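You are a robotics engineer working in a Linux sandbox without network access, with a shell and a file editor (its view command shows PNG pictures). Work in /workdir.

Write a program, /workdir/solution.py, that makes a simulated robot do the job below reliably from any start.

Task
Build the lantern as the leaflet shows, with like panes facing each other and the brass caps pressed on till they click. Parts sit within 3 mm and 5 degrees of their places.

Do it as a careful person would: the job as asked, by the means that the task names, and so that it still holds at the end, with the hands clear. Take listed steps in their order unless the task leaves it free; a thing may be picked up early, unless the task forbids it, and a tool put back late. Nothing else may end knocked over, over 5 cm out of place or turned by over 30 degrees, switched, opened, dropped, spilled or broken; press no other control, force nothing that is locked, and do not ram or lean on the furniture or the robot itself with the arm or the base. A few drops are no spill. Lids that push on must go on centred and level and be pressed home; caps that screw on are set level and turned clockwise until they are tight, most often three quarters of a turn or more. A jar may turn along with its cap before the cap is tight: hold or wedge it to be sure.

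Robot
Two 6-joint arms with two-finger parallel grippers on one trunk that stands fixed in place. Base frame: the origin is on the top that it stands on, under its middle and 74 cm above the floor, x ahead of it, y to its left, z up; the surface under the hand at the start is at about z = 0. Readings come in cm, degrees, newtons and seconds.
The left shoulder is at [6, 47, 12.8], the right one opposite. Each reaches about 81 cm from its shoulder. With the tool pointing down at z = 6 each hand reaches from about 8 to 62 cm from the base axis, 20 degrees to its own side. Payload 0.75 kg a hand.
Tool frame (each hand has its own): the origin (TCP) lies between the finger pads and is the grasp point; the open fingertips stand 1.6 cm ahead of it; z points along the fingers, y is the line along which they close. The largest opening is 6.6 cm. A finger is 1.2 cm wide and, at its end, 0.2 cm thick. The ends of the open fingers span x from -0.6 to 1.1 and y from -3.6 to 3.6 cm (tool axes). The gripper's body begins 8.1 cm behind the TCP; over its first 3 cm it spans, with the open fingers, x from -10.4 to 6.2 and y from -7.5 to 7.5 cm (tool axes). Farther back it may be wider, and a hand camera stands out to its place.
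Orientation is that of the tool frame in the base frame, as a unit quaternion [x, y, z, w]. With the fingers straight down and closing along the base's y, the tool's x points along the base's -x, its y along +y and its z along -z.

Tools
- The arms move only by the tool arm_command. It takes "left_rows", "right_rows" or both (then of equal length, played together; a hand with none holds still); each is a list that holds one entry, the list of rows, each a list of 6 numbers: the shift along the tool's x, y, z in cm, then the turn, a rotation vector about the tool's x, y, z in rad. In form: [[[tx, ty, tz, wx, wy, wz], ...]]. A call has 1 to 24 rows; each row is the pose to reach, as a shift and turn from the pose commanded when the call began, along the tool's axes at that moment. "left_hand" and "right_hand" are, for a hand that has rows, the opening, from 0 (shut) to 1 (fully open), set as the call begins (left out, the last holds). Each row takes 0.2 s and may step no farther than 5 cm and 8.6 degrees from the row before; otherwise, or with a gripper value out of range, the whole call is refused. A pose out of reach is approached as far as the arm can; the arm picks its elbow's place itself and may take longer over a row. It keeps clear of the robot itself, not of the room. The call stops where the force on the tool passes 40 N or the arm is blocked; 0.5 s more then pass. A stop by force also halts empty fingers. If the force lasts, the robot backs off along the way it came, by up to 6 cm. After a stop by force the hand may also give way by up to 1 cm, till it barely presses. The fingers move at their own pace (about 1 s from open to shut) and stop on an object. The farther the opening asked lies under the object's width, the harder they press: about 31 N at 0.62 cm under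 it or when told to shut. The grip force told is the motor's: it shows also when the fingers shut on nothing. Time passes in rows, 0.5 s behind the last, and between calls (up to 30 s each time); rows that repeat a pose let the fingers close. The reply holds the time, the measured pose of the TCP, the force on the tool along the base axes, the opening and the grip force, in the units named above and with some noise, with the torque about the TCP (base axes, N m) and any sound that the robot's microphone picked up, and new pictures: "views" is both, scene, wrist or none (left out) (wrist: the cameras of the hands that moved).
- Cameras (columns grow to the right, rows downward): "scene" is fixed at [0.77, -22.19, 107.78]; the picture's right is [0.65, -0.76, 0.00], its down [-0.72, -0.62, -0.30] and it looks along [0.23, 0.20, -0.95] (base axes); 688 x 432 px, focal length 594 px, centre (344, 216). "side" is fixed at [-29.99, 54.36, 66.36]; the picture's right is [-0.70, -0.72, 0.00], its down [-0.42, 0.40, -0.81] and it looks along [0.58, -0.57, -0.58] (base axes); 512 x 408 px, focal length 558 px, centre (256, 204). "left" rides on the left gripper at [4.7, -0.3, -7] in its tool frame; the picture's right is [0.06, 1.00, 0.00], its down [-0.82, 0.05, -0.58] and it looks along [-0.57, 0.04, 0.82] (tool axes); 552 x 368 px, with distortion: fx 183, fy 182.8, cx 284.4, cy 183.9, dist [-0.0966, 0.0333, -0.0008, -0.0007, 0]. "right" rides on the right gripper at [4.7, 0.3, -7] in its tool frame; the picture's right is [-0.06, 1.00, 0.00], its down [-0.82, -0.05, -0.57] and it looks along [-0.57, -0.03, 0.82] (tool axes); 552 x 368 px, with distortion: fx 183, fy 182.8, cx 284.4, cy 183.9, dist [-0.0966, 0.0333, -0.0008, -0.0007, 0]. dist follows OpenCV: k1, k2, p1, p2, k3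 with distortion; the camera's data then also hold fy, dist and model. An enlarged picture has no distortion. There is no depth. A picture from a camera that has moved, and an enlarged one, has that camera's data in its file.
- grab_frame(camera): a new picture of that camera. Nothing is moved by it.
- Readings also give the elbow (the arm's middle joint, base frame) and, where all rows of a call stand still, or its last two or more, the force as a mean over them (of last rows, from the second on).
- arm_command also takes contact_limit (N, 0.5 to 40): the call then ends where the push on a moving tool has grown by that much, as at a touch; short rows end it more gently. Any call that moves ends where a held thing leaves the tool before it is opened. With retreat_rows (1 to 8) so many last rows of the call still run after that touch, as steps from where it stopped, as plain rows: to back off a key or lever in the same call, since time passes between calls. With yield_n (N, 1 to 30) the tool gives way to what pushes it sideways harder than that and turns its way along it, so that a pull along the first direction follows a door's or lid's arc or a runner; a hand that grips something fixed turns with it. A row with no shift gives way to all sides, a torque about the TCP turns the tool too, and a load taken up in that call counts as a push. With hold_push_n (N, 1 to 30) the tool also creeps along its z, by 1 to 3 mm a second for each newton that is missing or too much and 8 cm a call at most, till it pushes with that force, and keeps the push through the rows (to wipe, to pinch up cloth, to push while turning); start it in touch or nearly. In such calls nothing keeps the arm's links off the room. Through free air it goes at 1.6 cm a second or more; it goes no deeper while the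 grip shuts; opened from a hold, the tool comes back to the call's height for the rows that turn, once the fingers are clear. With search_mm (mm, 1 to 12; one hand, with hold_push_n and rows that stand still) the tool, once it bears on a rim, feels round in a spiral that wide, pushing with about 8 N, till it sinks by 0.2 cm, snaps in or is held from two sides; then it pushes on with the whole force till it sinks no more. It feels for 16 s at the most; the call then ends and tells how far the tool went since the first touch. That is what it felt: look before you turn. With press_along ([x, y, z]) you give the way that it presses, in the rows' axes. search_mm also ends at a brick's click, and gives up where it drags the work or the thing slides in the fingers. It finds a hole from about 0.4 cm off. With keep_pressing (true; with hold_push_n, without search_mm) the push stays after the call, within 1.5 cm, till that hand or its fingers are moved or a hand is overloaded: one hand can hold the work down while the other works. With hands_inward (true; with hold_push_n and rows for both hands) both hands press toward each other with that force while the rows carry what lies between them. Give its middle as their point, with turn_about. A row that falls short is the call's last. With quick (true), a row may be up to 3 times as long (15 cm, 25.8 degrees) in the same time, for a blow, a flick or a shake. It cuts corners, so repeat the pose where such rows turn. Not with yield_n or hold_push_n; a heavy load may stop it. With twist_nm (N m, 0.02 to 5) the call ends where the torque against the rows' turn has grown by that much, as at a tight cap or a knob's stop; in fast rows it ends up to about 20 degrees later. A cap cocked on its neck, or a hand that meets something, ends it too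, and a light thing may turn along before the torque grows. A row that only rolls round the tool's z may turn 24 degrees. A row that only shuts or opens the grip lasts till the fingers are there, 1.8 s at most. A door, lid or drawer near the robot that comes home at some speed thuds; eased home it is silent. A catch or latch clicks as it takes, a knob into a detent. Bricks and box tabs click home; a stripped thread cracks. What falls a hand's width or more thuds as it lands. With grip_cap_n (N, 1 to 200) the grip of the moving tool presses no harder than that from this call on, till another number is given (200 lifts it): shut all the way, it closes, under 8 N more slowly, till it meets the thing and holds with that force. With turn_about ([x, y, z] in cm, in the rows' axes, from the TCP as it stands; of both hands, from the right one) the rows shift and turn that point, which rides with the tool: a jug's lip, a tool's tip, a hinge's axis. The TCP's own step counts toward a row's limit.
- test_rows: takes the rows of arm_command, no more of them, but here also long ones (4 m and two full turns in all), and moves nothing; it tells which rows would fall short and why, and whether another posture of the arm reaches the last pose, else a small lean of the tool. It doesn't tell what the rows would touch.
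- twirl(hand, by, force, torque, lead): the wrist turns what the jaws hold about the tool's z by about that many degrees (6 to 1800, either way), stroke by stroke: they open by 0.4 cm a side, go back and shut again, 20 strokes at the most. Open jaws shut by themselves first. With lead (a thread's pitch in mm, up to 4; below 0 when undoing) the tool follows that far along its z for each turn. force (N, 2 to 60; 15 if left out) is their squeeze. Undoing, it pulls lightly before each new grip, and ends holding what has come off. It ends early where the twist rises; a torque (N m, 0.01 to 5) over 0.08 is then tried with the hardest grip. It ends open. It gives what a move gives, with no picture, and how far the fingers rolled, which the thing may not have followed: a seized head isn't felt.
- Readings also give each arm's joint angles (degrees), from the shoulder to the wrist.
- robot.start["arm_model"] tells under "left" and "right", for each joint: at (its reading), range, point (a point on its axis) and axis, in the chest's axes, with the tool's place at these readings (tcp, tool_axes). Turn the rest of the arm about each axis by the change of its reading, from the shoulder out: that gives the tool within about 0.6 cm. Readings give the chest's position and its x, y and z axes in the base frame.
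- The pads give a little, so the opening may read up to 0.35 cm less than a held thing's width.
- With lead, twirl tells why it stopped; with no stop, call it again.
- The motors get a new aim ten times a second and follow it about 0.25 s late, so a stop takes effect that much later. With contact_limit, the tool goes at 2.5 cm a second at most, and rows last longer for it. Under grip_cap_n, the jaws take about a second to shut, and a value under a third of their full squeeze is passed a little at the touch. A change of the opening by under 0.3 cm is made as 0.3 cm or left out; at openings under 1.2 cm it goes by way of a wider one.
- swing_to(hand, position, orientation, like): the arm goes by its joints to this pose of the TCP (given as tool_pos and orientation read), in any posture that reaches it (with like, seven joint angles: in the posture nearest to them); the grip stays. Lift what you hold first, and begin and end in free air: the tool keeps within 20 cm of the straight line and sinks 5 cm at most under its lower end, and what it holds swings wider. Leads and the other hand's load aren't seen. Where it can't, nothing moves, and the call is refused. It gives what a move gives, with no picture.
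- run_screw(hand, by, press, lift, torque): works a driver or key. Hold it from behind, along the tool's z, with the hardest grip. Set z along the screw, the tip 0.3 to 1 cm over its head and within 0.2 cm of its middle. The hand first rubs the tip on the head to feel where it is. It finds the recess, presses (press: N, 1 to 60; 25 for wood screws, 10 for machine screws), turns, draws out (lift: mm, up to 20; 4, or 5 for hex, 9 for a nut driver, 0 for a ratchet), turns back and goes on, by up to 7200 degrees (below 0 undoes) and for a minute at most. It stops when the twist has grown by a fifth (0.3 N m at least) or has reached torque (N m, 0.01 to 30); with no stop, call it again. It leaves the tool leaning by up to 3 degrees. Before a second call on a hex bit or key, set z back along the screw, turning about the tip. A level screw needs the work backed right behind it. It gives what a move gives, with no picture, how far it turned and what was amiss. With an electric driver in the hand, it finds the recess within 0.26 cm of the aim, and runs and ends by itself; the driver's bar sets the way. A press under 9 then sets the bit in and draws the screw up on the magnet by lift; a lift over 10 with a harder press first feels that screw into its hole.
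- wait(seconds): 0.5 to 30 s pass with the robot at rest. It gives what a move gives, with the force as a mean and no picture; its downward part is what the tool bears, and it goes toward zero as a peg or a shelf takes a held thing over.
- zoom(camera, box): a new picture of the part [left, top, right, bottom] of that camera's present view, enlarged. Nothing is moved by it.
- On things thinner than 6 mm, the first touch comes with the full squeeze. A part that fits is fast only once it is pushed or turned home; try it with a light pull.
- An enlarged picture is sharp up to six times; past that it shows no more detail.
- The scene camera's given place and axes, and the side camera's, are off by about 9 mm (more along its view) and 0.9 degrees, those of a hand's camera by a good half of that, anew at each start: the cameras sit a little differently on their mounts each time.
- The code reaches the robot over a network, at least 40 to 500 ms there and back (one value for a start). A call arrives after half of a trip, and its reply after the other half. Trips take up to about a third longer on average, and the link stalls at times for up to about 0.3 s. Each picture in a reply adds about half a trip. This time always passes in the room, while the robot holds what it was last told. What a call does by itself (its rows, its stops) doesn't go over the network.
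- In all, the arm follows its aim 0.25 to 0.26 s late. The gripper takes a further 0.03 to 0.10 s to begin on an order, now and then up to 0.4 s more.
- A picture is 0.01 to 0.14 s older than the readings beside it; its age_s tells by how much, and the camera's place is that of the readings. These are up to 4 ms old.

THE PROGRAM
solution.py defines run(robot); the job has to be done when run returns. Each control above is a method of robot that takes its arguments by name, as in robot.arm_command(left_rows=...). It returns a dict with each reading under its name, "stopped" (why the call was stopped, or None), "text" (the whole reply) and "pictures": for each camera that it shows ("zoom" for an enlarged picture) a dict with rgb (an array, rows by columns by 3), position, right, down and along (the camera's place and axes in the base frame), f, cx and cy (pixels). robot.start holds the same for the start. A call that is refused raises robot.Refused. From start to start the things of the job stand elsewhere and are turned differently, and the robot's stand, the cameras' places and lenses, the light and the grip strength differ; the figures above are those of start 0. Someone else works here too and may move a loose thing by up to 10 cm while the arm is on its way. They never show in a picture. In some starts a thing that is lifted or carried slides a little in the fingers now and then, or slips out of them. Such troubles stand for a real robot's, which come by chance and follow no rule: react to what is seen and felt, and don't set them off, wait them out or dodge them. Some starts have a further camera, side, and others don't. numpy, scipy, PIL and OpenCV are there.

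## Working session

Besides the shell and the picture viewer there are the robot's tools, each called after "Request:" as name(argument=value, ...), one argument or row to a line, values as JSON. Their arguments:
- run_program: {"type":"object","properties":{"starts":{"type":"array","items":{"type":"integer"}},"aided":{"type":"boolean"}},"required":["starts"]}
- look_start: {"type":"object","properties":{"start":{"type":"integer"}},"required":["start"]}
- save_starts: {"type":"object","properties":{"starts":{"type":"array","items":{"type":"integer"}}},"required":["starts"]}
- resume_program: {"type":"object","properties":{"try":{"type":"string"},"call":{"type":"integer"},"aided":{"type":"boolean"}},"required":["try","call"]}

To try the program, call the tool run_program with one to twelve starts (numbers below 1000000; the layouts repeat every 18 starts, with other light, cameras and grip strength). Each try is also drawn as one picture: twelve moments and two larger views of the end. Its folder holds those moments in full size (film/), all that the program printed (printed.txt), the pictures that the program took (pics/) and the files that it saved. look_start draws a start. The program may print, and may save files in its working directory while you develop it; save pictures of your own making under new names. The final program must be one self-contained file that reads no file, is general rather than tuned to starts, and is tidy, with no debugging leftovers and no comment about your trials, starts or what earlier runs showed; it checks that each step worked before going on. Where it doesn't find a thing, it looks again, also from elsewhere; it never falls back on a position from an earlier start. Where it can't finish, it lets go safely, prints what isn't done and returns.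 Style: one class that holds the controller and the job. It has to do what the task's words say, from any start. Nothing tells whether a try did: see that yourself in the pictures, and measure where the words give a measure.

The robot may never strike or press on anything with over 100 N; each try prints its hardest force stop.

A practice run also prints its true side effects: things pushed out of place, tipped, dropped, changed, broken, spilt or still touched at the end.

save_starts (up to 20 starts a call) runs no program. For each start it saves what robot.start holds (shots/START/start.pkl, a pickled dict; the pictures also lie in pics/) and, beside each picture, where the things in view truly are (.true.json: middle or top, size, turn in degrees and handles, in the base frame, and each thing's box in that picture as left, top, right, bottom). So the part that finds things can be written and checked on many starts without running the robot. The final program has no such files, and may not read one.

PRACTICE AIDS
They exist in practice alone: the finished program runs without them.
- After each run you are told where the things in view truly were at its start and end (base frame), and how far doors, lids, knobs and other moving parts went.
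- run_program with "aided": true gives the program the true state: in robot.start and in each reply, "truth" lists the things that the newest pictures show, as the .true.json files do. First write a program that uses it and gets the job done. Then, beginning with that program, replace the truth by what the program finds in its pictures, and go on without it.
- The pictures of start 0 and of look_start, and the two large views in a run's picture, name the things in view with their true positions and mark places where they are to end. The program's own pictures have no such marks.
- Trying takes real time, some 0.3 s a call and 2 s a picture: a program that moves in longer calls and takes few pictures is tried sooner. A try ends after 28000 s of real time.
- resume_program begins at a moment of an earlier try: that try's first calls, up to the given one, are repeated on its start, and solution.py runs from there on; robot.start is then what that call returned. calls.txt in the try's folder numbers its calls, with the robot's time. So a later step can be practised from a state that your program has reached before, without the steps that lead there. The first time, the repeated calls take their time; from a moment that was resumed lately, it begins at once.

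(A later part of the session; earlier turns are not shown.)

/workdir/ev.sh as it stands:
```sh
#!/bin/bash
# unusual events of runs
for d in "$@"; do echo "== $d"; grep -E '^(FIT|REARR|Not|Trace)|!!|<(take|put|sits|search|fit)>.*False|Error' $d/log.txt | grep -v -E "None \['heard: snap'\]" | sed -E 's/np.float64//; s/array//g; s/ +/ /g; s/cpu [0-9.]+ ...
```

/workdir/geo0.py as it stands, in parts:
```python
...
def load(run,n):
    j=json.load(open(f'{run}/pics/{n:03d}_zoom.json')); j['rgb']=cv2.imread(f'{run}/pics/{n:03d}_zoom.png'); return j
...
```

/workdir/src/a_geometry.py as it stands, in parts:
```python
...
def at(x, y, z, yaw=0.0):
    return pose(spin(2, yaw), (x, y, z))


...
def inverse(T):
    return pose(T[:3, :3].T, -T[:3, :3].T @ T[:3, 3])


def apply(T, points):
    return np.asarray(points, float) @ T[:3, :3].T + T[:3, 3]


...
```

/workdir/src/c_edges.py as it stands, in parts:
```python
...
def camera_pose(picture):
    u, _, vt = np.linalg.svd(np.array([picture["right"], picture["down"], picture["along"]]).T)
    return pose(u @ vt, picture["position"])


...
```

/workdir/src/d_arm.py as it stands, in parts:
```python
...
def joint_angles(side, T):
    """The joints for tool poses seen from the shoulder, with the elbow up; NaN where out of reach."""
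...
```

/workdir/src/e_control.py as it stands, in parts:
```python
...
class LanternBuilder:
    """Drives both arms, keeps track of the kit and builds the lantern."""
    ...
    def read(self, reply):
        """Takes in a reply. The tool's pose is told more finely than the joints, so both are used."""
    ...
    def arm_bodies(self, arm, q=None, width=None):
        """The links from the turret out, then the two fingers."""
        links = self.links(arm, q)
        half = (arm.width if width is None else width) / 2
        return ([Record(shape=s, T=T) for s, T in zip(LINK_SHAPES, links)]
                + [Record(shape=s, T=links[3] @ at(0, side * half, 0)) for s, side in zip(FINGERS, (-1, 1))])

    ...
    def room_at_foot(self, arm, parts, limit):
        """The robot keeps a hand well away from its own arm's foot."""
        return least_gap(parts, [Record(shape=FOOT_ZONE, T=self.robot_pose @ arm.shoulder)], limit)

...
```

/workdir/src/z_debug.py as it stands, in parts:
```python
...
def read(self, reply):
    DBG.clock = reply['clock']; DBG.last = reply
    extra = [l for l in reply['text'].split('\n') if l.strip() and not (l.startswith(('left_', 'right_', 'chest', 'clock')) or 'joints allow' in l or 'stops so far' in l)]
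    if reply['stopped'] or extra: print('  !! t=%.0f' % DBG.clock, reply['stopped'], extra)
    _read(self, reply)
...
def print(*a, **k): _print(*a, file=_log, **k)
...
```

```bash
cd /workdir; ./ev.sh runs/040_* | cut -c1-110; ls runs/040_start232; cat runs/040_start232/printed.txt | tail -3
```

```text
== runs/040_start221
  [candle]REARRANGE candle [-17.61 -3.74 1.96] [-6. 16. 3.4] [-1. 0. 0
  [candle]REARRANGE cap [10.56 7. 1.4 ] [-6. 16. 1.4] [0. 0. 1.] left 
== runs/040_start222
  [candle]REARRANGE cap [10.94 3. 1.47] [ -2. -14. 1.4] [0. 0. 1.] rig
  [post]REARRANGE post [ 8.5 36. 3.2] [ 8.5 36. 3.2] [0. 0. 1.] left
  [lid] <take> t=1139..1151 -> False
== runs/040_start223
  [cap] !! t=1001 None ["right hand out of reach, approached as far as the arm can: row 4 (row 4: the 
  [cap] <take> t=978..1004 -> False
  [cap] !! t=1018 None ["right hand out of reach, approached as far as the arm can: row 1 (row 1: the 
  [cap] <take> t=1008..1021 -> False
  [cap] !! t=1037 None ["right hand out of reach, approached as far as the arm can: row 3 (row 3: the 
  [cap] !! t=1039 None ["right hand out of reach, approached as far as the arm can: row 1 (row 1: the 
  [cap] <take> t=1028..1042 -> False
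  [cap] !! t=1060 None ["right hand out of reach, approached as far as the arm can: row 4 (row 4: the 
  [cap] <take> t=1048..1062 -> False
  [cap] !! t=1077 None ["right hand out of reach, approached as far as the arm can: row 1 (row 1: the 
  [cap] <take> t=1067..1080 -> False
  [cap] !! t=1096 None ["right hand out of reach, approached as far as the arm can: row 3 (row 3: the 
  [cap] !! t=1098 None ["right hand out of reach, approached as far as the arm can: row 1 (row 1: the 
  [cap] <take> t=1086..1101 -> False
== runs/040_start224
  [cap] <take> t=822..859 -> False
== runs/040_start225
== runs/040_start226
  [] !! t=0 None ['head pan, tilt: [-9.5, 53.0]']
  [] !! t=4 None ['head pan, tilt: [-9.5, 53.0]']
  [] !! t=5 None ['head pan, tilt: [-9.5, 53.0]']
  [] !! t=9 None ['head pan, tilt: [-9.5, 53.0]']
  [] !! t=14 None ['head pan, tilt: [-9.5, 53.0]']
  [] !! t=18 None ['head pan, tilt: [-9.5, 53.0]']
  [] !! t=25 None ['head pan, tilt: [-9.5, 53.0]']
  [] !! t=28 None ['head pan, tilt: [-9.5, 53.0]']
  [] !! t=33 None ['head pan, tilt: [-9.5, 53.0]']
  [] !! t=39 None ['head pan, tilt: [-9.5, 53.0]']
  [] !! t=46 None ['head pan, tilt: [-9.5, 53.0]']
  [] !! t=52 None ['head pan, tilt: [-9.5, 53.0]']
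  [] !! t=54 None ['head pan, tilt: [-9.5, 53.0]']
  [] !! t=63 None ['head pan, tilt: [-9.5, 53.0]']
  [] !! t=67 None ['head pan, tilt: [-9.5, 53.0]']
  [] !! t=70 None ['head pan, tilt: [-9.5, 53.0]']
  [] !! t=78 None ['head pan, tilt: [-9.5, 53.0]']
  [] !! t=80 None ['head pan, tilt: [-9.5, 53.0]']
  [] !! t=85 None ['head pan, tilt: [-9.5, 53.0]']
  [] !! t=90 None ['head pan, tilt: [-9.5, 53.0]']
  [] !! t=97 None ['head pan, tilt: [-9.5, 53.0]']
  [] !! t=98 None ['head pan, tilt: [-9.5, 53.0]']
  [] !! t=105 None ['head pan, tilt: [-9.5, 53.0]']
  [] !! t=106 None ['head pan, tilt: [-9.5, 53.0]']
  [] !! t=114 None ['head pan, tilt: [-9.5, 53.0]']
  [] !! t=116 None ['head pan, tilt: [-9.5, 53.0]']
  [] !! t=117 None ['head pan, tilt: [-9.5, 53.0]']
  [] !! t=129 None ['head pan, tilt: [-9.5, 53.0]']
  [] !! t=131 None ['head pan, tilt: [-9.5, 53.0]']
  [] !! t=141 None ['head pan, tilt: [-9.5, 53.0]']
  [] !! t=154 None ['head pan, tilt: [-9.5, 53.0]']
  [] !! t=161 None ['head pan, tilt: [-9.5, 53.0]']
  [] !! t=170 None ['head pan, tilt: [-9.5, 53.0]']
  [candle] !! t=180 None ['head pan, tilt: [-9.5, 53.0]']
  [candle] !! t=183 None ['head pan, tilt: [-9.5, 53.0]']
  [candle] <take> t=170..183 -> False
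  [candle] !! t=188 None ['head pan, tilt: [-9.5, 53.0]']
  [candle] !! t=195 None ['head pan, tilt: [-9.5, 53.0]']
  [candle] !! t=197 None ['head pan, tilt: [-9.5, 53.0]']
  [candle] !! t=203 None ['head pan, tilt: [-9.5, 53.0]']
  [candle] !! t=205 None ['head pan, tilt: [-9.5, 53.0]']
  [candle] !! t=215 None ['head pan, tilt: [-9.5, 53.0]']
  [candle] !! t=226 None ['head pan, tilt: [-9.5, 53.0]']
  [candle] !! t=228 None ['head pan, tilt: [-9.5, 53.0]']
  [candle] !! t=230 None ['head pan, tilt: [-9.5, 53.0]']
  [candle] !! t=232 None ['head pan, tilt: [-9.5, 53.0]']
  [candle] !! t=234 None ['head pan, tilt: [-9.5, 53.0]']
  [candle] !! t=238 None ['head pan, tilt: [-9.5, 53.0]']
  [candle] !! t=243 None ['head pan, tilt: [-9.5, 53.0]']
  [candle] !! t=246 None ['head pan, tilt: [-9.5, 53.0]']
  [candle] !! t=247 None ['head pan, tilt: [-9.5, 53.0]']
  [candle] !! t=248 None ['head pan, tilt: [-9.5, 53.0]']
  [candle] !! t=250 None ['head pan, tilt: [-9.5, 53.0]']
  [candle] !! t=252 None ['head pan, tilt: [-9.5, 53.0]']
  [candle] !! t=253 None ['head pan, tilt: [-9.5, 53.0]']
  [candle] !! t=255 None ['head pan, tilt: [-9.5, 53.0]']
  [candle] !! t=257 None ['head pan, tilt: [-9.5, 53.0]']
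  [candle] !! t=259 None ['head pan, tilt: [-9.5, 53.0]']
  [candle] !! t=261 None ['head pan, tilt: [-9.5, 53.0]']
  [post] !! t=271 None ['head pan, tilt: [-9.5, 53.0]']
  [post] !! t=274 None ['head pan, tilt: [-9.5, 53.0]']
  [post] !! t=276 None ['head pan, tilt: [-9.5, 53.0]']
  [post] !! t=279 None ['head pan, tilt: [-9.5, 53.0]']
  [post] !! t=281 None ['head pan, tilt: [-9.5, 53.0]']
  [post] !! t=283 None ['head pan, tilt: [-9.5, 53.0]']
  [post] !! t=290 None ['head pan, tilt: [-9.5, 53.0]']
  [post] !! t=295 None ['head pan, tilt: [-9.5, 53.0]']
  [post] !! t=296 None ['head pan, tilt: [-9.5, 53.0]']
  [post] !! t=300 None ['head pan, tilt: [-9.5, 53.0]']
  [post] !! t=302 None ['head pan, tilt: [-9.5, 53.0]']
  [post] !! t=303 None ['head pan, tilt: [-9.5, 53.0]']
  [post] !! t=306 None ['head pan, tilt: [-9.5, 53.0]']
  [post] !! t=307 None ['head pan, tilt: [-9.5, 53.0]']
  [post] !! t=308 None ['head pan, tilt: [-9.5, 53.0]']
  [post] !! t=309 None ['head pan, tilt: [-9.5, 53.0]']
  [post] !! t=311 None ['head pan, tilt: [-9.5, 53.0]']
  [post] !! t=313 None ['head pan, tilt: [-9.5, 53.0]']
  [post] !! t=316 None ['head pan, tilt: [-9.5, 53.0]']
  [post] !! t=319 None ['head pan, tilt: [-9.5, 53.0]']
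  [post] !! t=322 None ['head pan, tilt: [-9.5, 53.0]']
  [post] !! t=332 None ['head pan, tilt: [-9.5, 53.0]']
  [post] !! t=334 None ['head pan, tilt: [-9.5, 53.0]']
  [post] !! t=337 None ['head pan, tilt: [-9.5, 53.0]']
  [post] !! t=338 None ['head pan, tilt: [-9.5, 53.0]']
  [post] !! t=340 None ['head pan, tilt: [-9.5, 53.0]']
  [post] !! t=345 None ['head pan, tilt: [-9.5, 53.0]']
  [post] !! t=351 None ['head pan, tilt: [-9.5, 53.0]']
  [post] !! t=352 None ['head pan, tilt: [-9.5, 53.0]']
  [post] !! t=357 None ['head pan, tilt: [-9.5, 53.0]']
  [post] !! t=360 None ['head pan, tilt: [-9.5, 53.0]']
  [post] !! t=362 None ['head pan, tilt: [-9.5, 53.0]']
  [post] !! t=365 None ['head pan, tilt: [-9.5, 53.0]']
  [post] !! t=366 None ['head pan, tilt: [-9.5, 53.0]']
  [post] !! t=368 None ['head pan, tilt: [-9.5, 53.0]']
  [post] !! t=370 None ['head pan, tilt: [-9.5, 53.0]']
  [post] !! t=372 None ['head pan, tilt: [-9.5, 53.0]']
  [post] !! t=374 None ['head pan, tilt: [-9.5, 53.0]']
  [post] !! t=377 None ['head pan, tilt: [-9.5, 53.0]']
  [post] !! t=386 None ['head pan, tilt: [-9.5, 53.0]']
  [post] !! t=389 None ['head pan, tilt: [-9.5, 53.0]']
  [post] !! t=392 None ['head pan, tilt: [-9.5, 53.0]']
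  [post] !! t=393 None ['head pan, tilt: [-9.5, 53.0]']
  [post] !! t=396 None ['head pan, tilt: [-9.5, 53.0]']
  [post] !! t=401 None ['head pan, tilt: [-9.5, 53.0]']
  [post] !! t=405 None ['head pan, tilt: [-9.5, 53.0]']
  [post] !! t=408 None ['head pan, tilt: [-9.5, 53.0]']
  [post] !! t=410 None ['head pan, tilt: [-9.5, 53.0]']
  [post] !! t=413 None ['head pan, tilt: [-9.5, 53.0]']
  [post] !! t=415 None ['head pan, tilt: [-9.5, 53.0]']
  [post] !! t=416 None ['head pan, tilt: [-9.5, 53.0]']
  [post] !! t=418 None ['head pan, tilt: [-9.5, 53.0]']
  [post] !! t=421 None ['head pan, tilt: [-9.5, 53.0]']
  [post] !! t=424 None ['head pan, tilt: [-9.5, 53.0]']
  [post] !! t=433 None ['head pan, tilt: [-9.5, 53.0]']
  [post] !! t=435 None ['head pan, tilt: [-9.5, 53.0]']
  [post] !! t=438 None ['head pan, tilt: [-9.5, 53.0]']
  [post] !! t=440 None ['head pan, tilt: [-9.5, 53.0]']
  [post] !! t=442 None ['head pan, tilt: [-9.5, 53.0]']
  [post] !! t=447 None ['head pan, tilt: [-9.5, 53.0]']
  [post] !! t=451 None ['head pan, tilt: [-9.5, 53.0]']
  [post] !! t=454 None ['head pan, tilt: [-9.5, 53.0]']
  [post] !! t=455 None ['head pan, tilt: [-9.5, 53.0]']
  [post] !! t=458 None ['head pan, tilt: [-9.5, 53.0]']
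  [post] !! t=460 None ['head pan, tilt: [-9.5, 53.0]']
  [post] !! t=461 None ['head pan, tilt: [-9.5, 53.0]']
  [post] !! t=464 None ['head pan, tilt: [-9.5, 53.0]']
  [post] !! t=466 None ['head pan, tilt: [-9.5, 53.0]']
  [post] !! t=469 None ['head pan, tilt: [-9.5, 53.0]']
  [pane] !! t=480 None ['head pan, tilt: [-9.5, 53.0]']
  [pane] !! t=482 None ['head pan, tilt: [-9.5, 53.0]']
  [pane] !! t=484 None ['head pan, tilt: [-9.5, 53.0]']
  [pane] !! t=487 None ['head pan, tilt: [-9.5, 53.0]']
  [pane] !! t=488 None ['head pan, tilt: [-9.5, 53.0]']
  [pane] !! t=489 None ['head pan, tilt: [-9.5, 53.0]']
  [pane] !! t=491 None ['head pan, tilt: [-9.5, 53.0]']
  [pane] !! t=493 None ['head pan, tilt: [-9.5, 53.0]']
  [pane] !! t=499 None ['head pan, tilt: [-9.5, 53.0]']
  [pane] !! t=504 None ['head pan, tilt: [-9.5, 53.0]']
  [pane] !! t=505 None ['head pan, tilt: [-9.5, 53.0]']
  [pane] !! t=510 None ['head pan, tilt: [-9.5, 53.0]']
  [pane] !! t=513 None ['head pan, tilt: [-9.5, 53.0]']
  [pane] !! t=514 None ['head pan, tilt: [-9.5, 53.0]']
  [pane] !! t=516 None ['head pan, tilt: [-9.5, 53.0]']
  [pane] !! t=519 None ['head pan, tilt: [-9.5, 53.0]']
  [pane] !! t=520 None ['head pan, tilt: [-9.5, 53.0]']
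  [pane] !! t=522 None ['head pan, tilt: [-9.5, 53.0]']
  [pane] !! t=524 None ['head pan, tilt: [-9.5, 53.0]']
  [pane] !! t=526 None ['head pan, tilt: [-9.5, 53.0]']
  [pane] !! t=528 None ['head pan, tilt: [-9.5, 53.0]']
  [pane] !! t=531 None ['head pan, tilt: [-9.5, 53.0]']
  [pane] !! t=533 None ['head pan, tilt: [-9.5, 53.0]']
  [pane] !! t=535 None ['head pan, tilt: [-9.5, 53.0]']
  [pane] !! t=543 None ['head pan, tilt: [-9.5, 53.0]']
  [pane] !! t=545 None ['head pan, tilt: [-9.5, 53.0]']
  [pane] !! t=547 None ['head pan, tilt: [-9.5, 53.0]']
  [pane] !! t=550 None ['head pan, tilt: [-9.5, 53.0]']
  [pane] !! t=551 None ['head pan, tilt: [-9.5, 53.0]']
  [pane] !! t=554 None ['head pan, tilt: [-9.5, 53.0]']
  [pane] !! t=560 None ['head pan, tilt: [-9.5, 53.0]']
  [pane] !! t=561 None ['head pan, tilt: [-9.5, 53.0]']
  [pane] !! t=568 None ['head pan, tilt: [-9.5, 53.0]']
  [pane] !! t=569 None ['head pan, tilt: [-9.5, 53.0]']
  [pane] !! t=573 None ['head pan, tilt: [-9.5, 53.0]']
  [pane] !! t=575 None ['head pan, tilt: [-9.5, 53.0]']
  [pane] !! t=579 None ['head pan, tilt: [-9.5, 53.0]']
  [pane] !! t=581 None ['head pan, tilt: [-9.5, 53.0]']
  [pane] !! t=583 None ['head pan, tilt: [-9.5, 53.0]']
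  [pane] !! t=584 None ['head pan, tilt: [-9.5, 53.0]']
  [pane] !! t=586 None ['head pan, tilt: [-9.5, 53.0]']
  [pane] !! t=588 None ['head pan, tilt: [-9.5, 53.0]']
  [pane] !! t=590 None ['head pan, tilt: [-9.5, 53.0]']
  [pane] !! t=592 None ['head pan, tilt: [-9.5, 53.0]']
  [pane] !! t=599 None ['head pan, tilt: [-9.5, 53.0]']
  [pane] !! t=600 None ['head pan, tilt: [-9.5, 53.0]']
  [pane] !! t=602 None ['head pan, tilt: [-9.5, 53.0]']
  [pane] !! t=605 None ['head pan, tilt: [-9.5, 53.0]']
  [pane] !! t=606 None ['head pan, tilt: [-9.5, 53.0]']
  [pane] !! t=609 None ['head pan, tilt: [-9.5, 53.0]']
  [pane] !! t=613 None ['head pan, tilt: [-9.5, 53.0]']
  [pane] !! t=618 None ['head pan, tilt: [-9.5, 53.0]']
  [pane] !! t=619 None ['head pan, tilt: [-9.5, 53.0]']
  [pane] !! t=623 None ['head pan, tilt: [-9.5, 53.0]']
  [pane] !! t=624 None ['head pan, tilt: [-9.5, 53.0]']
  [pane] !! t=625 None ['head pan, tilt: [-9.5, 53.0]']
  [pane] !! t=626 None ['head pan, tilt: [-9.5, 53.0]']
  [pane] !! t=628 None ['head pan, tilt: [-9.5, 53.0]']
  [pane] !! t=630 None ['head pan, tilt: [-9.5, 53.0]']
  [pane] !! t=632 None ['head pan, tilt: [-9.5, 53.0]']
  [pane] !! t=634 None ['head pan, tilt: [-9.5, 53.0]']
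  [pane] !! t=636 None ['head pan, tilt: [-9.5, 53.0]']
  [pane] !! t=638 None ['head pan, tilt: [-9.5, 53.0]']
  [pane] !! t=640 None ['head pan, tilt: [-9.5, 53.0]']
  [pane] !! t=648 None ['head pan, tilt: [-9.5, 53.0]']
  [pane] !! t=650 None ['head pan, tilt: [-9.5, 53.0]']
  [pane] !! t=652 None ['head pan, tilt: [-9.5, 53.0]']
  [pane] !! t=654 None ['head pan, tilt: [-9.5, 53.0]']
  [pane] !! t=656 None ['head pan, tilt: [-9.5, 53.0]']
  [pane] !! t=662 None ['head pan, tilt: [-9.5, 53.0]']
  [pane] !! t=667 None ['head pan, tilt: [-9.5, 53.0]']
  [pane] !! t=669 None ['head pan, tilt: [-9.5, 53.0]']
  [pane] !! t=675 None ['head pan, tilt: [-9.5, 53.0]']
  [pane] !! t=679 None ['head pan, tilt: [-9.5, 53.0]']
  [pane] !! t=681 None ['head pan, tilt: [-9.5, 53.0]']
  [pane] !! t=682 None ['head pan, tilt: [-9.5, 53.0]']
  [pane] !! t=686 None ['head pan, tilt: [-9.5, 53.0]']
  [pane] !! t=687 None ['head pan, tilt: [-9.5, 53.0]']
  [pane] !! t=689 None ['head pan, tilt: [-9.5, 53.0]']
  [pane] !! t=691 None ['head pan, tilt: [-9.5, 53.0]']
  [pane] !! t=692 None ['head pan, tilt: [-9.5, 53.0]']
  [pane] !! t=694 None ['head pan, tilt: [-9.5, 53.0]']
  [pane] !! t=697 None ['head pan, tilt: [-9.5, 53.0]']
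  [pane] !! t=699 None ['head pan, tilt: [-9.5, 53.0]']
  [pane] !! t=701 None ['head pan, tilt: [-9.5, 53.0]']
  [frame] !! t=708 None ['head pan, tilt: [-9.5, 53.0]']
  [frame] !! t=710 None ['head pan, tilt: [-9.5, 53.0]']
  [frame] !! t=712 None ['head pan, tilt: [-9.5, 53.0]']
  [frame] !! t=714 None ['head pan, tilt: [-9.5, 53.0]']
  [frame] !! t=716 None ['head pan, tilt: [-9.5, 53.0]']
  [frame] !! t=722 None ['head pan, tilt: [-9.5, 53.0]']
  [frame] !! t=724 None ['head pan, tilt: [-9.5, 53.0]']
  [frame] !! t=729 None ['head pan, tilt: [-9.5, 53.0]']
  [frame] !! t=734 None ['head pan, tilt: [-9.5, 53.0]']
  [frame] !! t=738 None ['head pan, tilt: [-9.5, 53.0]']
  [frame] !! t=739 None ['head pan, tilt: [-9.5, 53.0]']
  [frame] !! t=742 None ['head pan, tilt: [-9.5, 53.0]']
  [frame] !! t=743 None ['head pan, tilt: [-9.5, 53.0]']
  [frame] !! t=744 None ['head pan, tilt: [-9.5, 53.0]']
  [frame] !! t=746 None ['head pan, tilt: [-9.5, 53.0]']
  [frame] !! t=748 None ['head pan, tilt: [-9.5, 53.0]']
  [frame] !! t=751 None ['head pan, tilt: [-9.5, 53.0]']
  [frame] !! t=753 None ['head pan, tilt: [-9.5, 53.0]']
  [frame] !! t=755 None ['head pan, tilt: [-9.5, 53.0]']
  [cap] !! t=791 None ['head pan, tilt: [-9.5, 53.0]']
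  [cap] !! t=793 None ['head pan, tilt: [-9.5, 53.0]']
  [cap] !! t=795 None ['head pan, tilt: [-9.5, 53.0]']
  [cap] !! t=797 None ['head pan, tilt: [-9.5, 53.0]']
  [cap] !! t=799 None ['head pan, tilt: [-9.5, 53.0]']
  [cap] !! t=800 None ['head pan, tilt: [-9.5, 53.0]']
  [cap] !! t=806 None ['head pan, tilt: [-9.5, 53.0]']
  [cap] !! t=812 None ['head pan, tilt: [-9.5, 53.0]']
  [cap] !! t=818 None ['head pan, tilt: [-9.5, 53.0]']
  [cap] !! t=821 None ['head pan, tilt: [-9.5, 53.0]']
  [cap] !! t=822 None ['head pan, tilt: [-9.5, 53.0]']
  [cap] !! t=824 None ['head pan, tilt: [-9.5, 53.0]']
  [cap] !! t=826 None ['head pan, tilt: [-9.5, 53.0]']
  [cap] !! t=828 None ['head pan, tilt: [-9.5, 53.0]']
  [cap] !! t=830 None ['head pan, tilt: [-9.5, 53.0]']
  [cap] !! t=831 None ['head pan, tilt: [-9.5, 53.0]']
  [cap] !! t=832 None ['head pan, tilt: [-9.5, 53.0]', 'heard: snap']
  [cap] !! t=833 None ['head pan, tilt: [-9.5, 53.0]']
  [cap] !! t=834 None ['head pan, tilt: [-9.5, 53.0]']
  [cap] !! t=836 None ['head pan, tilt: [-9.5, 53.0]']
  [cap] !! t=838 None ['head pan, tilt: [-9.5, 53.0]']
  [cap] !! t=847 None ['head pan, tilt: [-9.5, 53.0]']
  [cap] !! t=848 None ['head pan, tilt: [-9.5, 53.0]']
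  [cap] !! t=850 None ['head pan, tilt: [-9.5, 53.0]']
  [cap] !! t=852 None ['head pan, tilt: [-9.5, 53.0]']
  [cap] !! t=853 None ['head pan, tilt: [-9.5, 53.0]']
  [cap] !! t=855 None ['head pan, tilt: [-9.5, 53.0]']
  [cap] !! t=860 None ['head pan, tilt: [-9.5, 53.0]']
  [cap] !! t=864 None ['head pan, tilt: [-9.5, 53.0]']
  [cap] !! t=865 None ['head pan, tilt: [-9.5, 53.0]']
  [cap] !! t=868 None ['head pan, tilt: [-9.5, 53.0]']
  [cap] !! t=869 None ['head pan, tilt: [-9.5, 53.0]']
  [cap] !! t=871 None ['head pan, tilt: [-9.5, 53.0]']
  [cap] !! t=872 None ['head pan, tilt: [-9.5, 53.0]']
  [cap] !! t=874 None ['head pan, tilt: [-9.5, 53.0]']
  [cap] !! t=875 None ['head pan, tilt: [-9.5, 53.0]', 'heard: snap']
  [cap] !! t=876 None ['head pan, tilt: [-9.5, 53.0]']
  [cap] !! t=877 None ['head pan, tilt: [-9.5, 53.0]']
  [cap] !! t=879 None ['head pan, tilt: [-9.5, 53.0]']
  [cap] !! t=881 None ['head pan, tilt: [-9.5, 53.0]']
  [cap] !! t=890 None ['head pan, tilt: [-9.5, 53.0]']
  [cap] !! t=894 None ['head pan, tilt: [-9.5, 53.0]']
  [cap] !! t=896 None ['head pan, tilt: [-9.5, 53.0]']
  [cap] !! t=898 None ['head pan, tilt: [-9.5, 53.0]']
  [cap] !! t=900 None ['head pan, tilt: [-9.5, 53.0]']
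  [cap] !! t=902 None ['head pan, tilt: [-9.5, 53.0]']
  [cap] !! t=906 None ['head pan, tilt: [-9.5, 53.0]']
  [cap] !! t=913 None ['head pan, tilt: [-9.5, 53.0]']
  [cap] !! t=917 None ['head pan, tilt: [-9.5, 53.0]']
  [cap] !! t=922 None ['head pan, tilt: [-9.5, 53.0]']
  [cap] !! t=925 None ['head pan, tilt: [-9.5, 53.0]']
  [cap] !! t=926 None ['head pan, tilt: [-9.5, 53.0]']
  [cap] !! t=929 None ['head pan, tilt: [-9.5, 53.0]']
  [cap] !! t=931 None ['head pan, tilt: [-9.5, 53.0]']
  [cap] !! t=932 None ['head pan, tilt: [-9.5, 53.0]']
  [cap] !! t=933 None ['head pan, tilt: [-9.5, 53.0]', 'heard: snap']
  [cap] !! t=934 None ['head pan, tilt: [-9.5, 53.0]']
  [cap] !! t=935 None ['head pan, tilt: [-9.5, 53.0]']
  [cap] !! t=936 None ['head pan, tilt: [-9.5, 53.0]']
  [cap] !! t=938 None ['head pan, tilt: [-9.5, 53.0]']
  [cap] !! t=946 None ['head pan, tilt: [-9.5, 53.0]']
  [cap] !! t=949 None ['head pan, tilt: [-9.5, 53.0]']
  [cap] !! t=951 None ['head pan, tilt: [-9.5, 53.0]']
  [cap] !! t=953 None ['head pan, tilt: [-9.5, 53.0]']
  [cap] !! t=954 None ['head pan, tilt: [-9.5, 53.0]']
  [cap] !! t=955 None ['head pan, tilt: [-9.5, 53.0]']
  [cap] !! t=956 None ['head pan, tilt: [-9.5, 53.0]']
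  [cap] !! t=958 None ['head pan, tilt: [-9.5, 53.0]']
  [cap] !! t=963 None ['head pan, tilt: [-9.5, 53.0]']
  [cap] !! t=969 None ['head pan, tilt: [-9.5, 53.0]']
  [cap] !! t=972 None ['head pan, tilt: [-9.5, 53.0]']
  [cap] !! t=978 None ['head pan, tilt: [-9.5, 53.0]']
  [cap] !! t=980 None ['head pan, tilt: [-9.5, 53.0]']
  [cap] !! t=982 None ['head pan, tilt: [-9.5, 53.0]']
  [cap] !! t=982 None ['head pan, tilt: [-9.5, 53.0]']
  [cap] !! t=985 None ['head pan, tilt: [-9.5, 53.0]']
  [cap] !! t=987 None ['head pan, tilt: [-9.5, 53.0]']
  [cap] !! t=988 None ['head pan, tilt: [-9.5, 53.0]']
  [cap] !! t=990 None ['head pan, tilt: [-9.5, 53.0]']
  [cap] !! t=991 None ['head pan, tilt: [-9.5, 53.0]', 'heard: snap']
  [cap] !! t=992 None ['head pan, tilt: [-9.5, 53.0]']
  [cap] !! t=993 None ['head pan, tilt: [-9.5, 53.0]']
  [cap] !! t=995 None ['head pan, tilt: [-9.5, 53.0]']
  [cap] !! t=997 None ['head pan, tilt: [-9.5, 53.0]']
  [lid] !! t=1003 None ['head pan, tilt: [-9.5, 53.0]']
  [lid] !! t=1005 None ['head pan, tilt: [-9.5, 53.0]']
  [lid] !! t=1007 None ['head pan, tilt: [-9.5, 53.0]']
  [lid] !! t=1008 None ['head pan, tilt: [-9.5, 53.0]']
  [lid] !! t=1010 None ['head pan, tilt: [-9.5, 53.0]']
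  [lid] !! t=1017 None ['head pan, tilt: [-9.5, 53.0]']
  [lid] !! t=1021 None ['head pan, tilt: [-9.5, 53.0]']
  [lid] !! t=1024 None ['head pan, tilt: [-9.5, 53.0]']
  [lid] !! t=1026 None ['head pan, tilt: [-9.5, 53.0]']
  [lid] !! t=1028 None ['head pan, tilt: [-9.5, 53.0]']
  [lid] !! t=1030 None ['head pan, tilt: [-9.5, 53.0]']
  [lid] !! t=1031 None ['head pan, tilt: [-9.5, 53.0]']
  [lid] !! t=1033 None ['head pan, tilt: [-9.5, 53.0]']
  [lid] !! t=1034 None ['head pan, tilt: [-9.5, 53.0]']
  [lid] !! t=1036 None ['head pan, tilt: [-9.5, 53.0]']
  [lid] !! t=1038 None ['head pan, tilt: [-9.5, 53.0]']
  [lid] !! t=1040 None ['head pan, tilt: [-9.5, 53.0]']
  [lid] !! t=1047 None ['head pan, tilt: [-9.5, 53.0]']
  [lid] !! t=1052 None ['head pan, tilt: [-9.5, 53.0]']
== runs/040_start227
== runs/040_start228
== runs/040_start229
  [post]REARRANGE post [ 8.5 36. 3.2] [ 8.5 36. 3.2] [0. 0. 1.] left
== runs/040_start230
  [post]REARRANGE post [ 8.5 36. 3.2] [ 8.5 36. 3.2] [0. 0. 1.] left
== runs/040_start231
  [pane] <sits> t=487..487 -> False
== runs/040_start232
  [post]REARRANGE post [ 8.5 36. 3.2] [ 8.5 36. 3.2] [0. 0. 1.] left
  [cap] <take> t=974..1016 -> False
  [cap] !! t=1074 stopped in row 6 (right hand): the held thing left the tool; the commanded pose is n
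calls.txt
film
film.png
log.txt
ov
pics
printed.txt
solution.py
st
['The lantern is built.'] snaps 4 cpu 301
```

View /workdir/runs/040_start232/film.png

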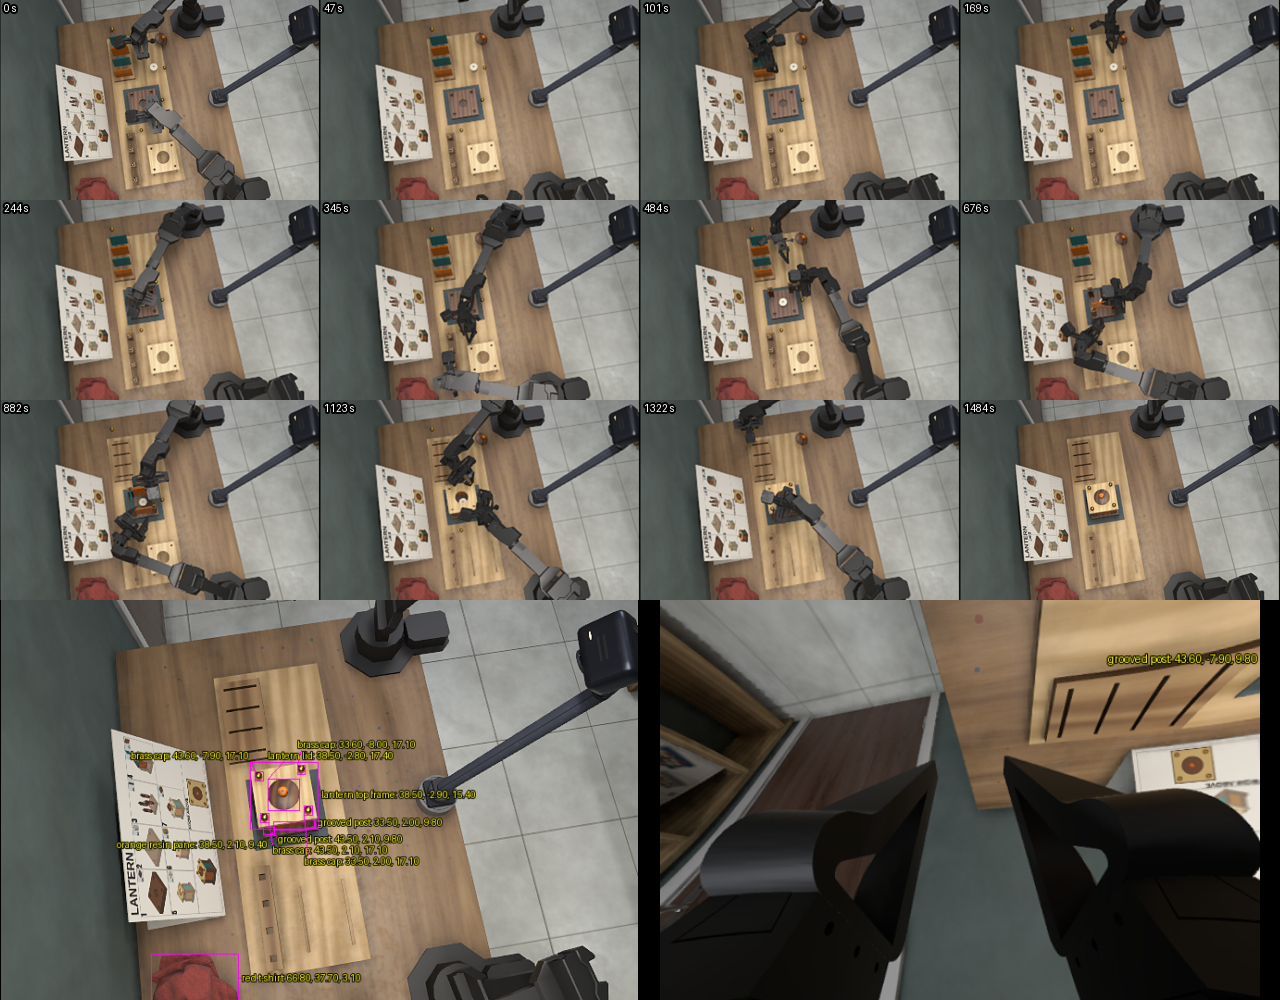

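```bash
cd /workdir; sed -i "s/'joints allow' in l or/'joints allow' in l or 'head pan' in l or/" src/z_debug.py; sed -i "s/| grep -v -E \"None/| grep -v 'head pan' | grep -v -E \"None/" ev.sh; grep -E "FIT|!!|<take>|STATE|settle" runs/040_start223/log.txt | sed -E 's/np.float64//; s/array//g; s/ +/ /g' | awk '/t=978/{f=1} /t=1150/{exit} f' | cut -c1-420 | head -50; grep -E "!!" runs/040_start232/log.txt | cut -c1-200
```

```text
STATE 470 t=978
FIT cap [-17.33 -27.39 0.14] ('right', (1.53), ([-0.03, -0.26, -0.97]), ([-0.1 , -0.96, 0.26]))
 <settle> t=997..999 cpu 0.0 -> 0.03915559168090822
 !! t=1001 None ["right hand out of reach, approached as far as the arm can: row 4 (row 4: the arm would meet the robot's body; short by 0.4 cm and 0.0 degrees)"]
 <settle> t=999..1002 cpu 0.0 -> inf
 <take> t=978..1004 cpu 1.0 -> False
FIT cap [-17.29 -27.44 0.11] ('right', (1.53), ([-0.16, -0.21, -0.97]), ([-0.58, -0.77, 0.26]))
 <settle> t=1015..1017 cpu 0.0 -> 0.04976203405895031
 !! t=1018 None ["right hand out of reach, approached as far as the arm can: row 1 (row 1: the arm would meet the robot's body; short by 0.4 cm and 0.0 degrees)"]
 <settle> t=1017..1019 cpu 0.0 -> inf
 <take> t=1008..1021 cpu 0.6 -> False
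FIT cap [-17.33 -27.43 0.14] ('right', (2.33), ([-0.17, -0.19, -0.97]), ([-0.64, -0.72, 0.26]))
 !! t=1037 None ["right hand out of reach, approached as far as the arm can: row 3 (row 3: the arm would meet the robot's body; short by 0.3 cm and 0.0 degrees)"]
 <settle> t=1035..1038 cpu 0.0 -> inf
 !! t=1039 None ["right hand out of reach, approached as far as the arm can: row 1 (row 1: the arm would meet the robot's body; short by 0.5 cm and 0.0 degrees)"]
 <settle> t=1038..1040 cpu 0.0 -> inf
 <take> t=1028..1042 cpu 0.5 -> False
FIT cap [-17.34 -27.44 0.14] ('right', (2.34), ([-0.02, -0.26, -0.97]), ([-0.09, -0.96, 0.26]))
 <settle> t=1056..1058 cpu 0.0 -> 0.031135256049608852
 !! t=1060 None ["right hand out of reach, approached as far as the arm can: row 4 (row 4: the arm would meet the robot's body; short by 0.3 cm and 0.0 degrees)"]
 <settle> t=1058..1061 cpu 0.0 -> inf
 <take> t=1048..1062 cpu 0.6 -> False
FIT cap [-17.29 -27.45 0.09] ('right', (3.13), ([-0.17, -0.2 , -0.97]), ([-0.62, -0.74, 0.26]))
 <settle> t=1074..1076 cpu 0.0 -> 0.03964346839461338
 !! t=1077 None ["right hand out of reach, approached as far as the arm can: row 1 (row 1: the arm would meet the robot's body; short by 0.5 cm and 0.0 degrees)"]
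 <settle> t=1076..1078 cpu 0.0 -> inf
 <take> t=1067..1080 cpu 0.5 -> False
FIT cap [-17.34 -27.46 0.14] ('right', (3.93), ([-0.18, -0.19, -0.97]), ([-0.67, -0.7 , 0.26]))
 !! t=1096 None ["right hand out of reach, approached as far as the arm can: row 3 (row 3: the arm would meet the robot's body; short by 0.4 cm and 0.0 degrees)"]
 <settle> t=1094..1097 cpu 0.0 -> inf
 !! t=1098 None ["right hand out of reach, approached as far as the arm can: row 1 (row 1: the arm would meet the robot's body; short by 0.5 cm and 0.0 degrees)"]
 <settle> t=1097..1099 cpu 0.0 -> inf
 <take> t=1086..1101 cpu 0.5 -> False
FIT cap [-17.35 -27.46 0.13] ('right', (3.13), ([-0.03, -0.26, -0.97]), ([-0.12, -0.96, 0.26]))
 <settle> t=1113..1116 cpu 0.0 -> 0.054652762821007665
 <settle> t=1116..1117 cpu 0.0 -> 0.04411620733672311
 <take> t=1106..1119 cpu 0.5 -> True
 <settle> t=1135..1138 cpu 0.0 -> 0.0728543051563179
 <settle> t=1138..1139 cpu 0.0 -> 0.06805486504599587
 <settle> t=1139..1141 cpu 0.0 -> 0.050709808260792466
  !! t=1074 stopped in row 6 (right hand): the held thing left the tool; the commanded pose is now the measured one ['stopped in row 6 (right hand): the held thing left the tool; the commanded pose is
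  !! t=1180 None ['heard: snap']
  !! t=1236 None ['heard: snap']
  !! t=1302 None ['heard: snap']
  !! t=1408 None ['heard: snap']
```

```bash
cd /workdir; grep -c "meet the robot" runs/*/log.txt | grep -v ":0"; awk '$2>=990 && $2<=1120 && /zoom/' runs/040_start223/calls.txt | tr '\n' ';'; ls runs/040_start223/pics | tail -5; ls runs/040_start223/pics | wc -l; cat runs/040_start223/pics/$(ls runs/040_start223/pics | grep json | tail -1)
```

```text
runs/015_start10/log.txt:2
runs/018_start115/log.txt:4
runs/018_start116/log.txt:8
runs/018_start123/log.txt:2
runs/019_start7/log.txt:3
runs/040_start223/log.txt:8
475 997.2 s zoom;480 1003.8 s zoom;482 1008.2 s zoom;484 1015.1 s zoom;489 1021.1 s zoom;491 1028.1 s zoom;493 1035.4 s zoom;499 1042.2 s zoom;501 1048.6 s zoom;503 1056.1 s zoom;508 1062.8 s zoom;510 1067.4 s zoom;512 1074.1 s zoom;517 1080.0 s zoom;519 1086.8 s zoom;521 1094.2 s zoom;527 1101.0 s zoom;529 1106.6 s zoom;531 1113.6 s zoom;635_zoom.png
639_zoom.json
639_zoom.png
640_zoom.json
640_zoom.png
396
{"position": [26.37, -12.06, 30.06], "right": [-0.8436, 0.5362, 0.0294], "down": [0.4502, 0.6763, 0.583], "along": [0.2927, 0.5051, -0.812], "f": 238.3, "cx": 305.3, "cy": 257.8, "age_s": 0.07}
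```

```bash
cd /workdir; ls runs/040_start223/pics | grep json | tr '\n' ' ' | tail -c 1100; cat > t21.py <<'EOF'
exec(open('mock.py').read())
me=LanternBuilder.__new__(LanternBuilder); vars(me).update(pickle.load(open('runs/040_start223/st/0470.pkl','rb')))
arm=me.arms[1]; cap=min(me.caps,key=lambda c:np.linalg.norm(c.T[:2,3]-(-17.33,-27.39)))
print(apply(inverse(me.robot_pose),cap.T[:3,3]))
for f in sorted(glob.glob('runs/040_start223/pics/*.json')):
    j=json.load(open(f))
    if 'position' not in j: continue
    C=camera_pose(j); T=C@inverse(arm.mount)
    if np.linalg.norm((T@at(0,0,3.5))[:2,3]-(11.2,-35.4))<3:
        G=T@at(0,0,3.5); q=joint_angles(arm.side,inverse(arm.shoulder)@G)
        parts=me.arm_bodies(arm,q,3.8)
        print(f[-13:],G[:3,3],'z',G[:3,2],'x',G[:3,0],'q',q.round(0),'foot',[round(me.room_at_foot(arm,[p],9),1) for p in parts[2:]])
EOF
python3 t21.py
```

```text
om.json 357_zoom.json 361_zoom.json 362_zoom.json 365_zoom.json 374_zoom.json 375_zoom.json 376_zoom.json 380_zoom.json 381_zoom.json 388_zoom.json 392_zoom.json 393_zoom.json 396_zoom.json 407_zoom.json 408_zoom.json 411_zoom.json 412_zoom.json 416_zoom.json 417_zoom.json 418_zoom.json 422_zoom.json 423_zoom.json 424_zoom.json 427_zoom.json 438_zoom.json 439_zoom.json 442_zoom.json 443_zoom.json 444_zoom.json 456_zoom.json 463_zoom.json 464_zoom.json 465_zoom.json 469_zoom.json 470_zoom.json 471_zoom.json 481_zoom.json 482_zoom.json 486_zoom.json 487_zoom.json 488_zoom.json 497_zoom.json 505_zoom.json 506_zoom.json 510_zoom.json 511_zoom.json 525_zoom.json 531_zoom.json 533_zoom.json 535_zoom.json 540_zoom.json 542_zoom.json 544_zoom.json 550_zoom.json 552_zoom.json 555_zoom.json 560_zoom.json 562_zoom.json 564_zoom.json 569_zoom.json 571_zoom.json 573_zoom.json 579_zoom.json 581_zoom.json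 584_zoom.json 592_zoom.json 593_zoom.json 596_zoom.json 597_zoom.json 612_zoom.json 622_zoom.json 623_zoom.json 626_zoom.json 627_zoom.json 634_zoom.json 635_zoom.json 639_zoom.json 640_zoom.json [ 11.1  -35.26   0.14]
525_zoom.json [ 11.28 -35.48   1.89] z [-0.04 -0.26 -0.96] x [-0.11 -0.96  0.27] q [ 70. -16. 153.  -4.  58. -10.] foot [9, np.float64(2.5), np.float64(3.4), np.float64(2.4)]
535_zoom.json [ 11.33 -35.52   2.05] z [-0.15 -0.23 -0.96] x [-0.6  -0.76  0.27] q [ 63. -16. 153.   2.  59.   9.] foot [9, np.float64(2.7), np.float64(2.7), np.float64(3.1)]
544_zoom.json [ 11.24 -35.44   1.97] z [-0.18 -0.21 -0.96] x [-0.65 -0.71  0.28] q [ 60. -15. 153.   4.  58.  10.] foot [9, np.float64(2.6), np.float64(2.4), np.float64(3.1)]
555_zoom.json [ 11.26 -35.43   2.  ] z [-0.05 -0.28 -0.96] x [-0.11 -0.95  0.29] q [ 70. -15. 152.  -3.  59. -11.] foot [9, np.float64(2.7), np.float64(3.4), np.float64(2.4)]
564_zoom.json [ 11.41 -35.48   1.96] z [-0.17 -0.23 -0.96] x [-0.63 -0.72  0.29] q [ 61. -15. 152.   3.  59.  10.] foot [9, np.float64(2.6), np.float64(2.5), np.float64(3.1)]
573_zoom.json [ 11.33 -35.5    1.98] z [-0.2  -0.22 -0.96] x [-0.68 -0.68  0.29] q [ 59. -15. 152.   4.  59.  12.] foot [9, np.float64(2.6), np.float64(2.3), np.float64(3.0)]
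584_zoom.json [ 11.18 -35.43   1.95] z [-0.06 -0.29 -0.96] x [-0.13 -0.95  0.3 ] q [ 70. -14. 152.  -3.  59. -10.] foot [9, np.float64(2.7), np.float64(3.4), np.float64(2.4)]
```

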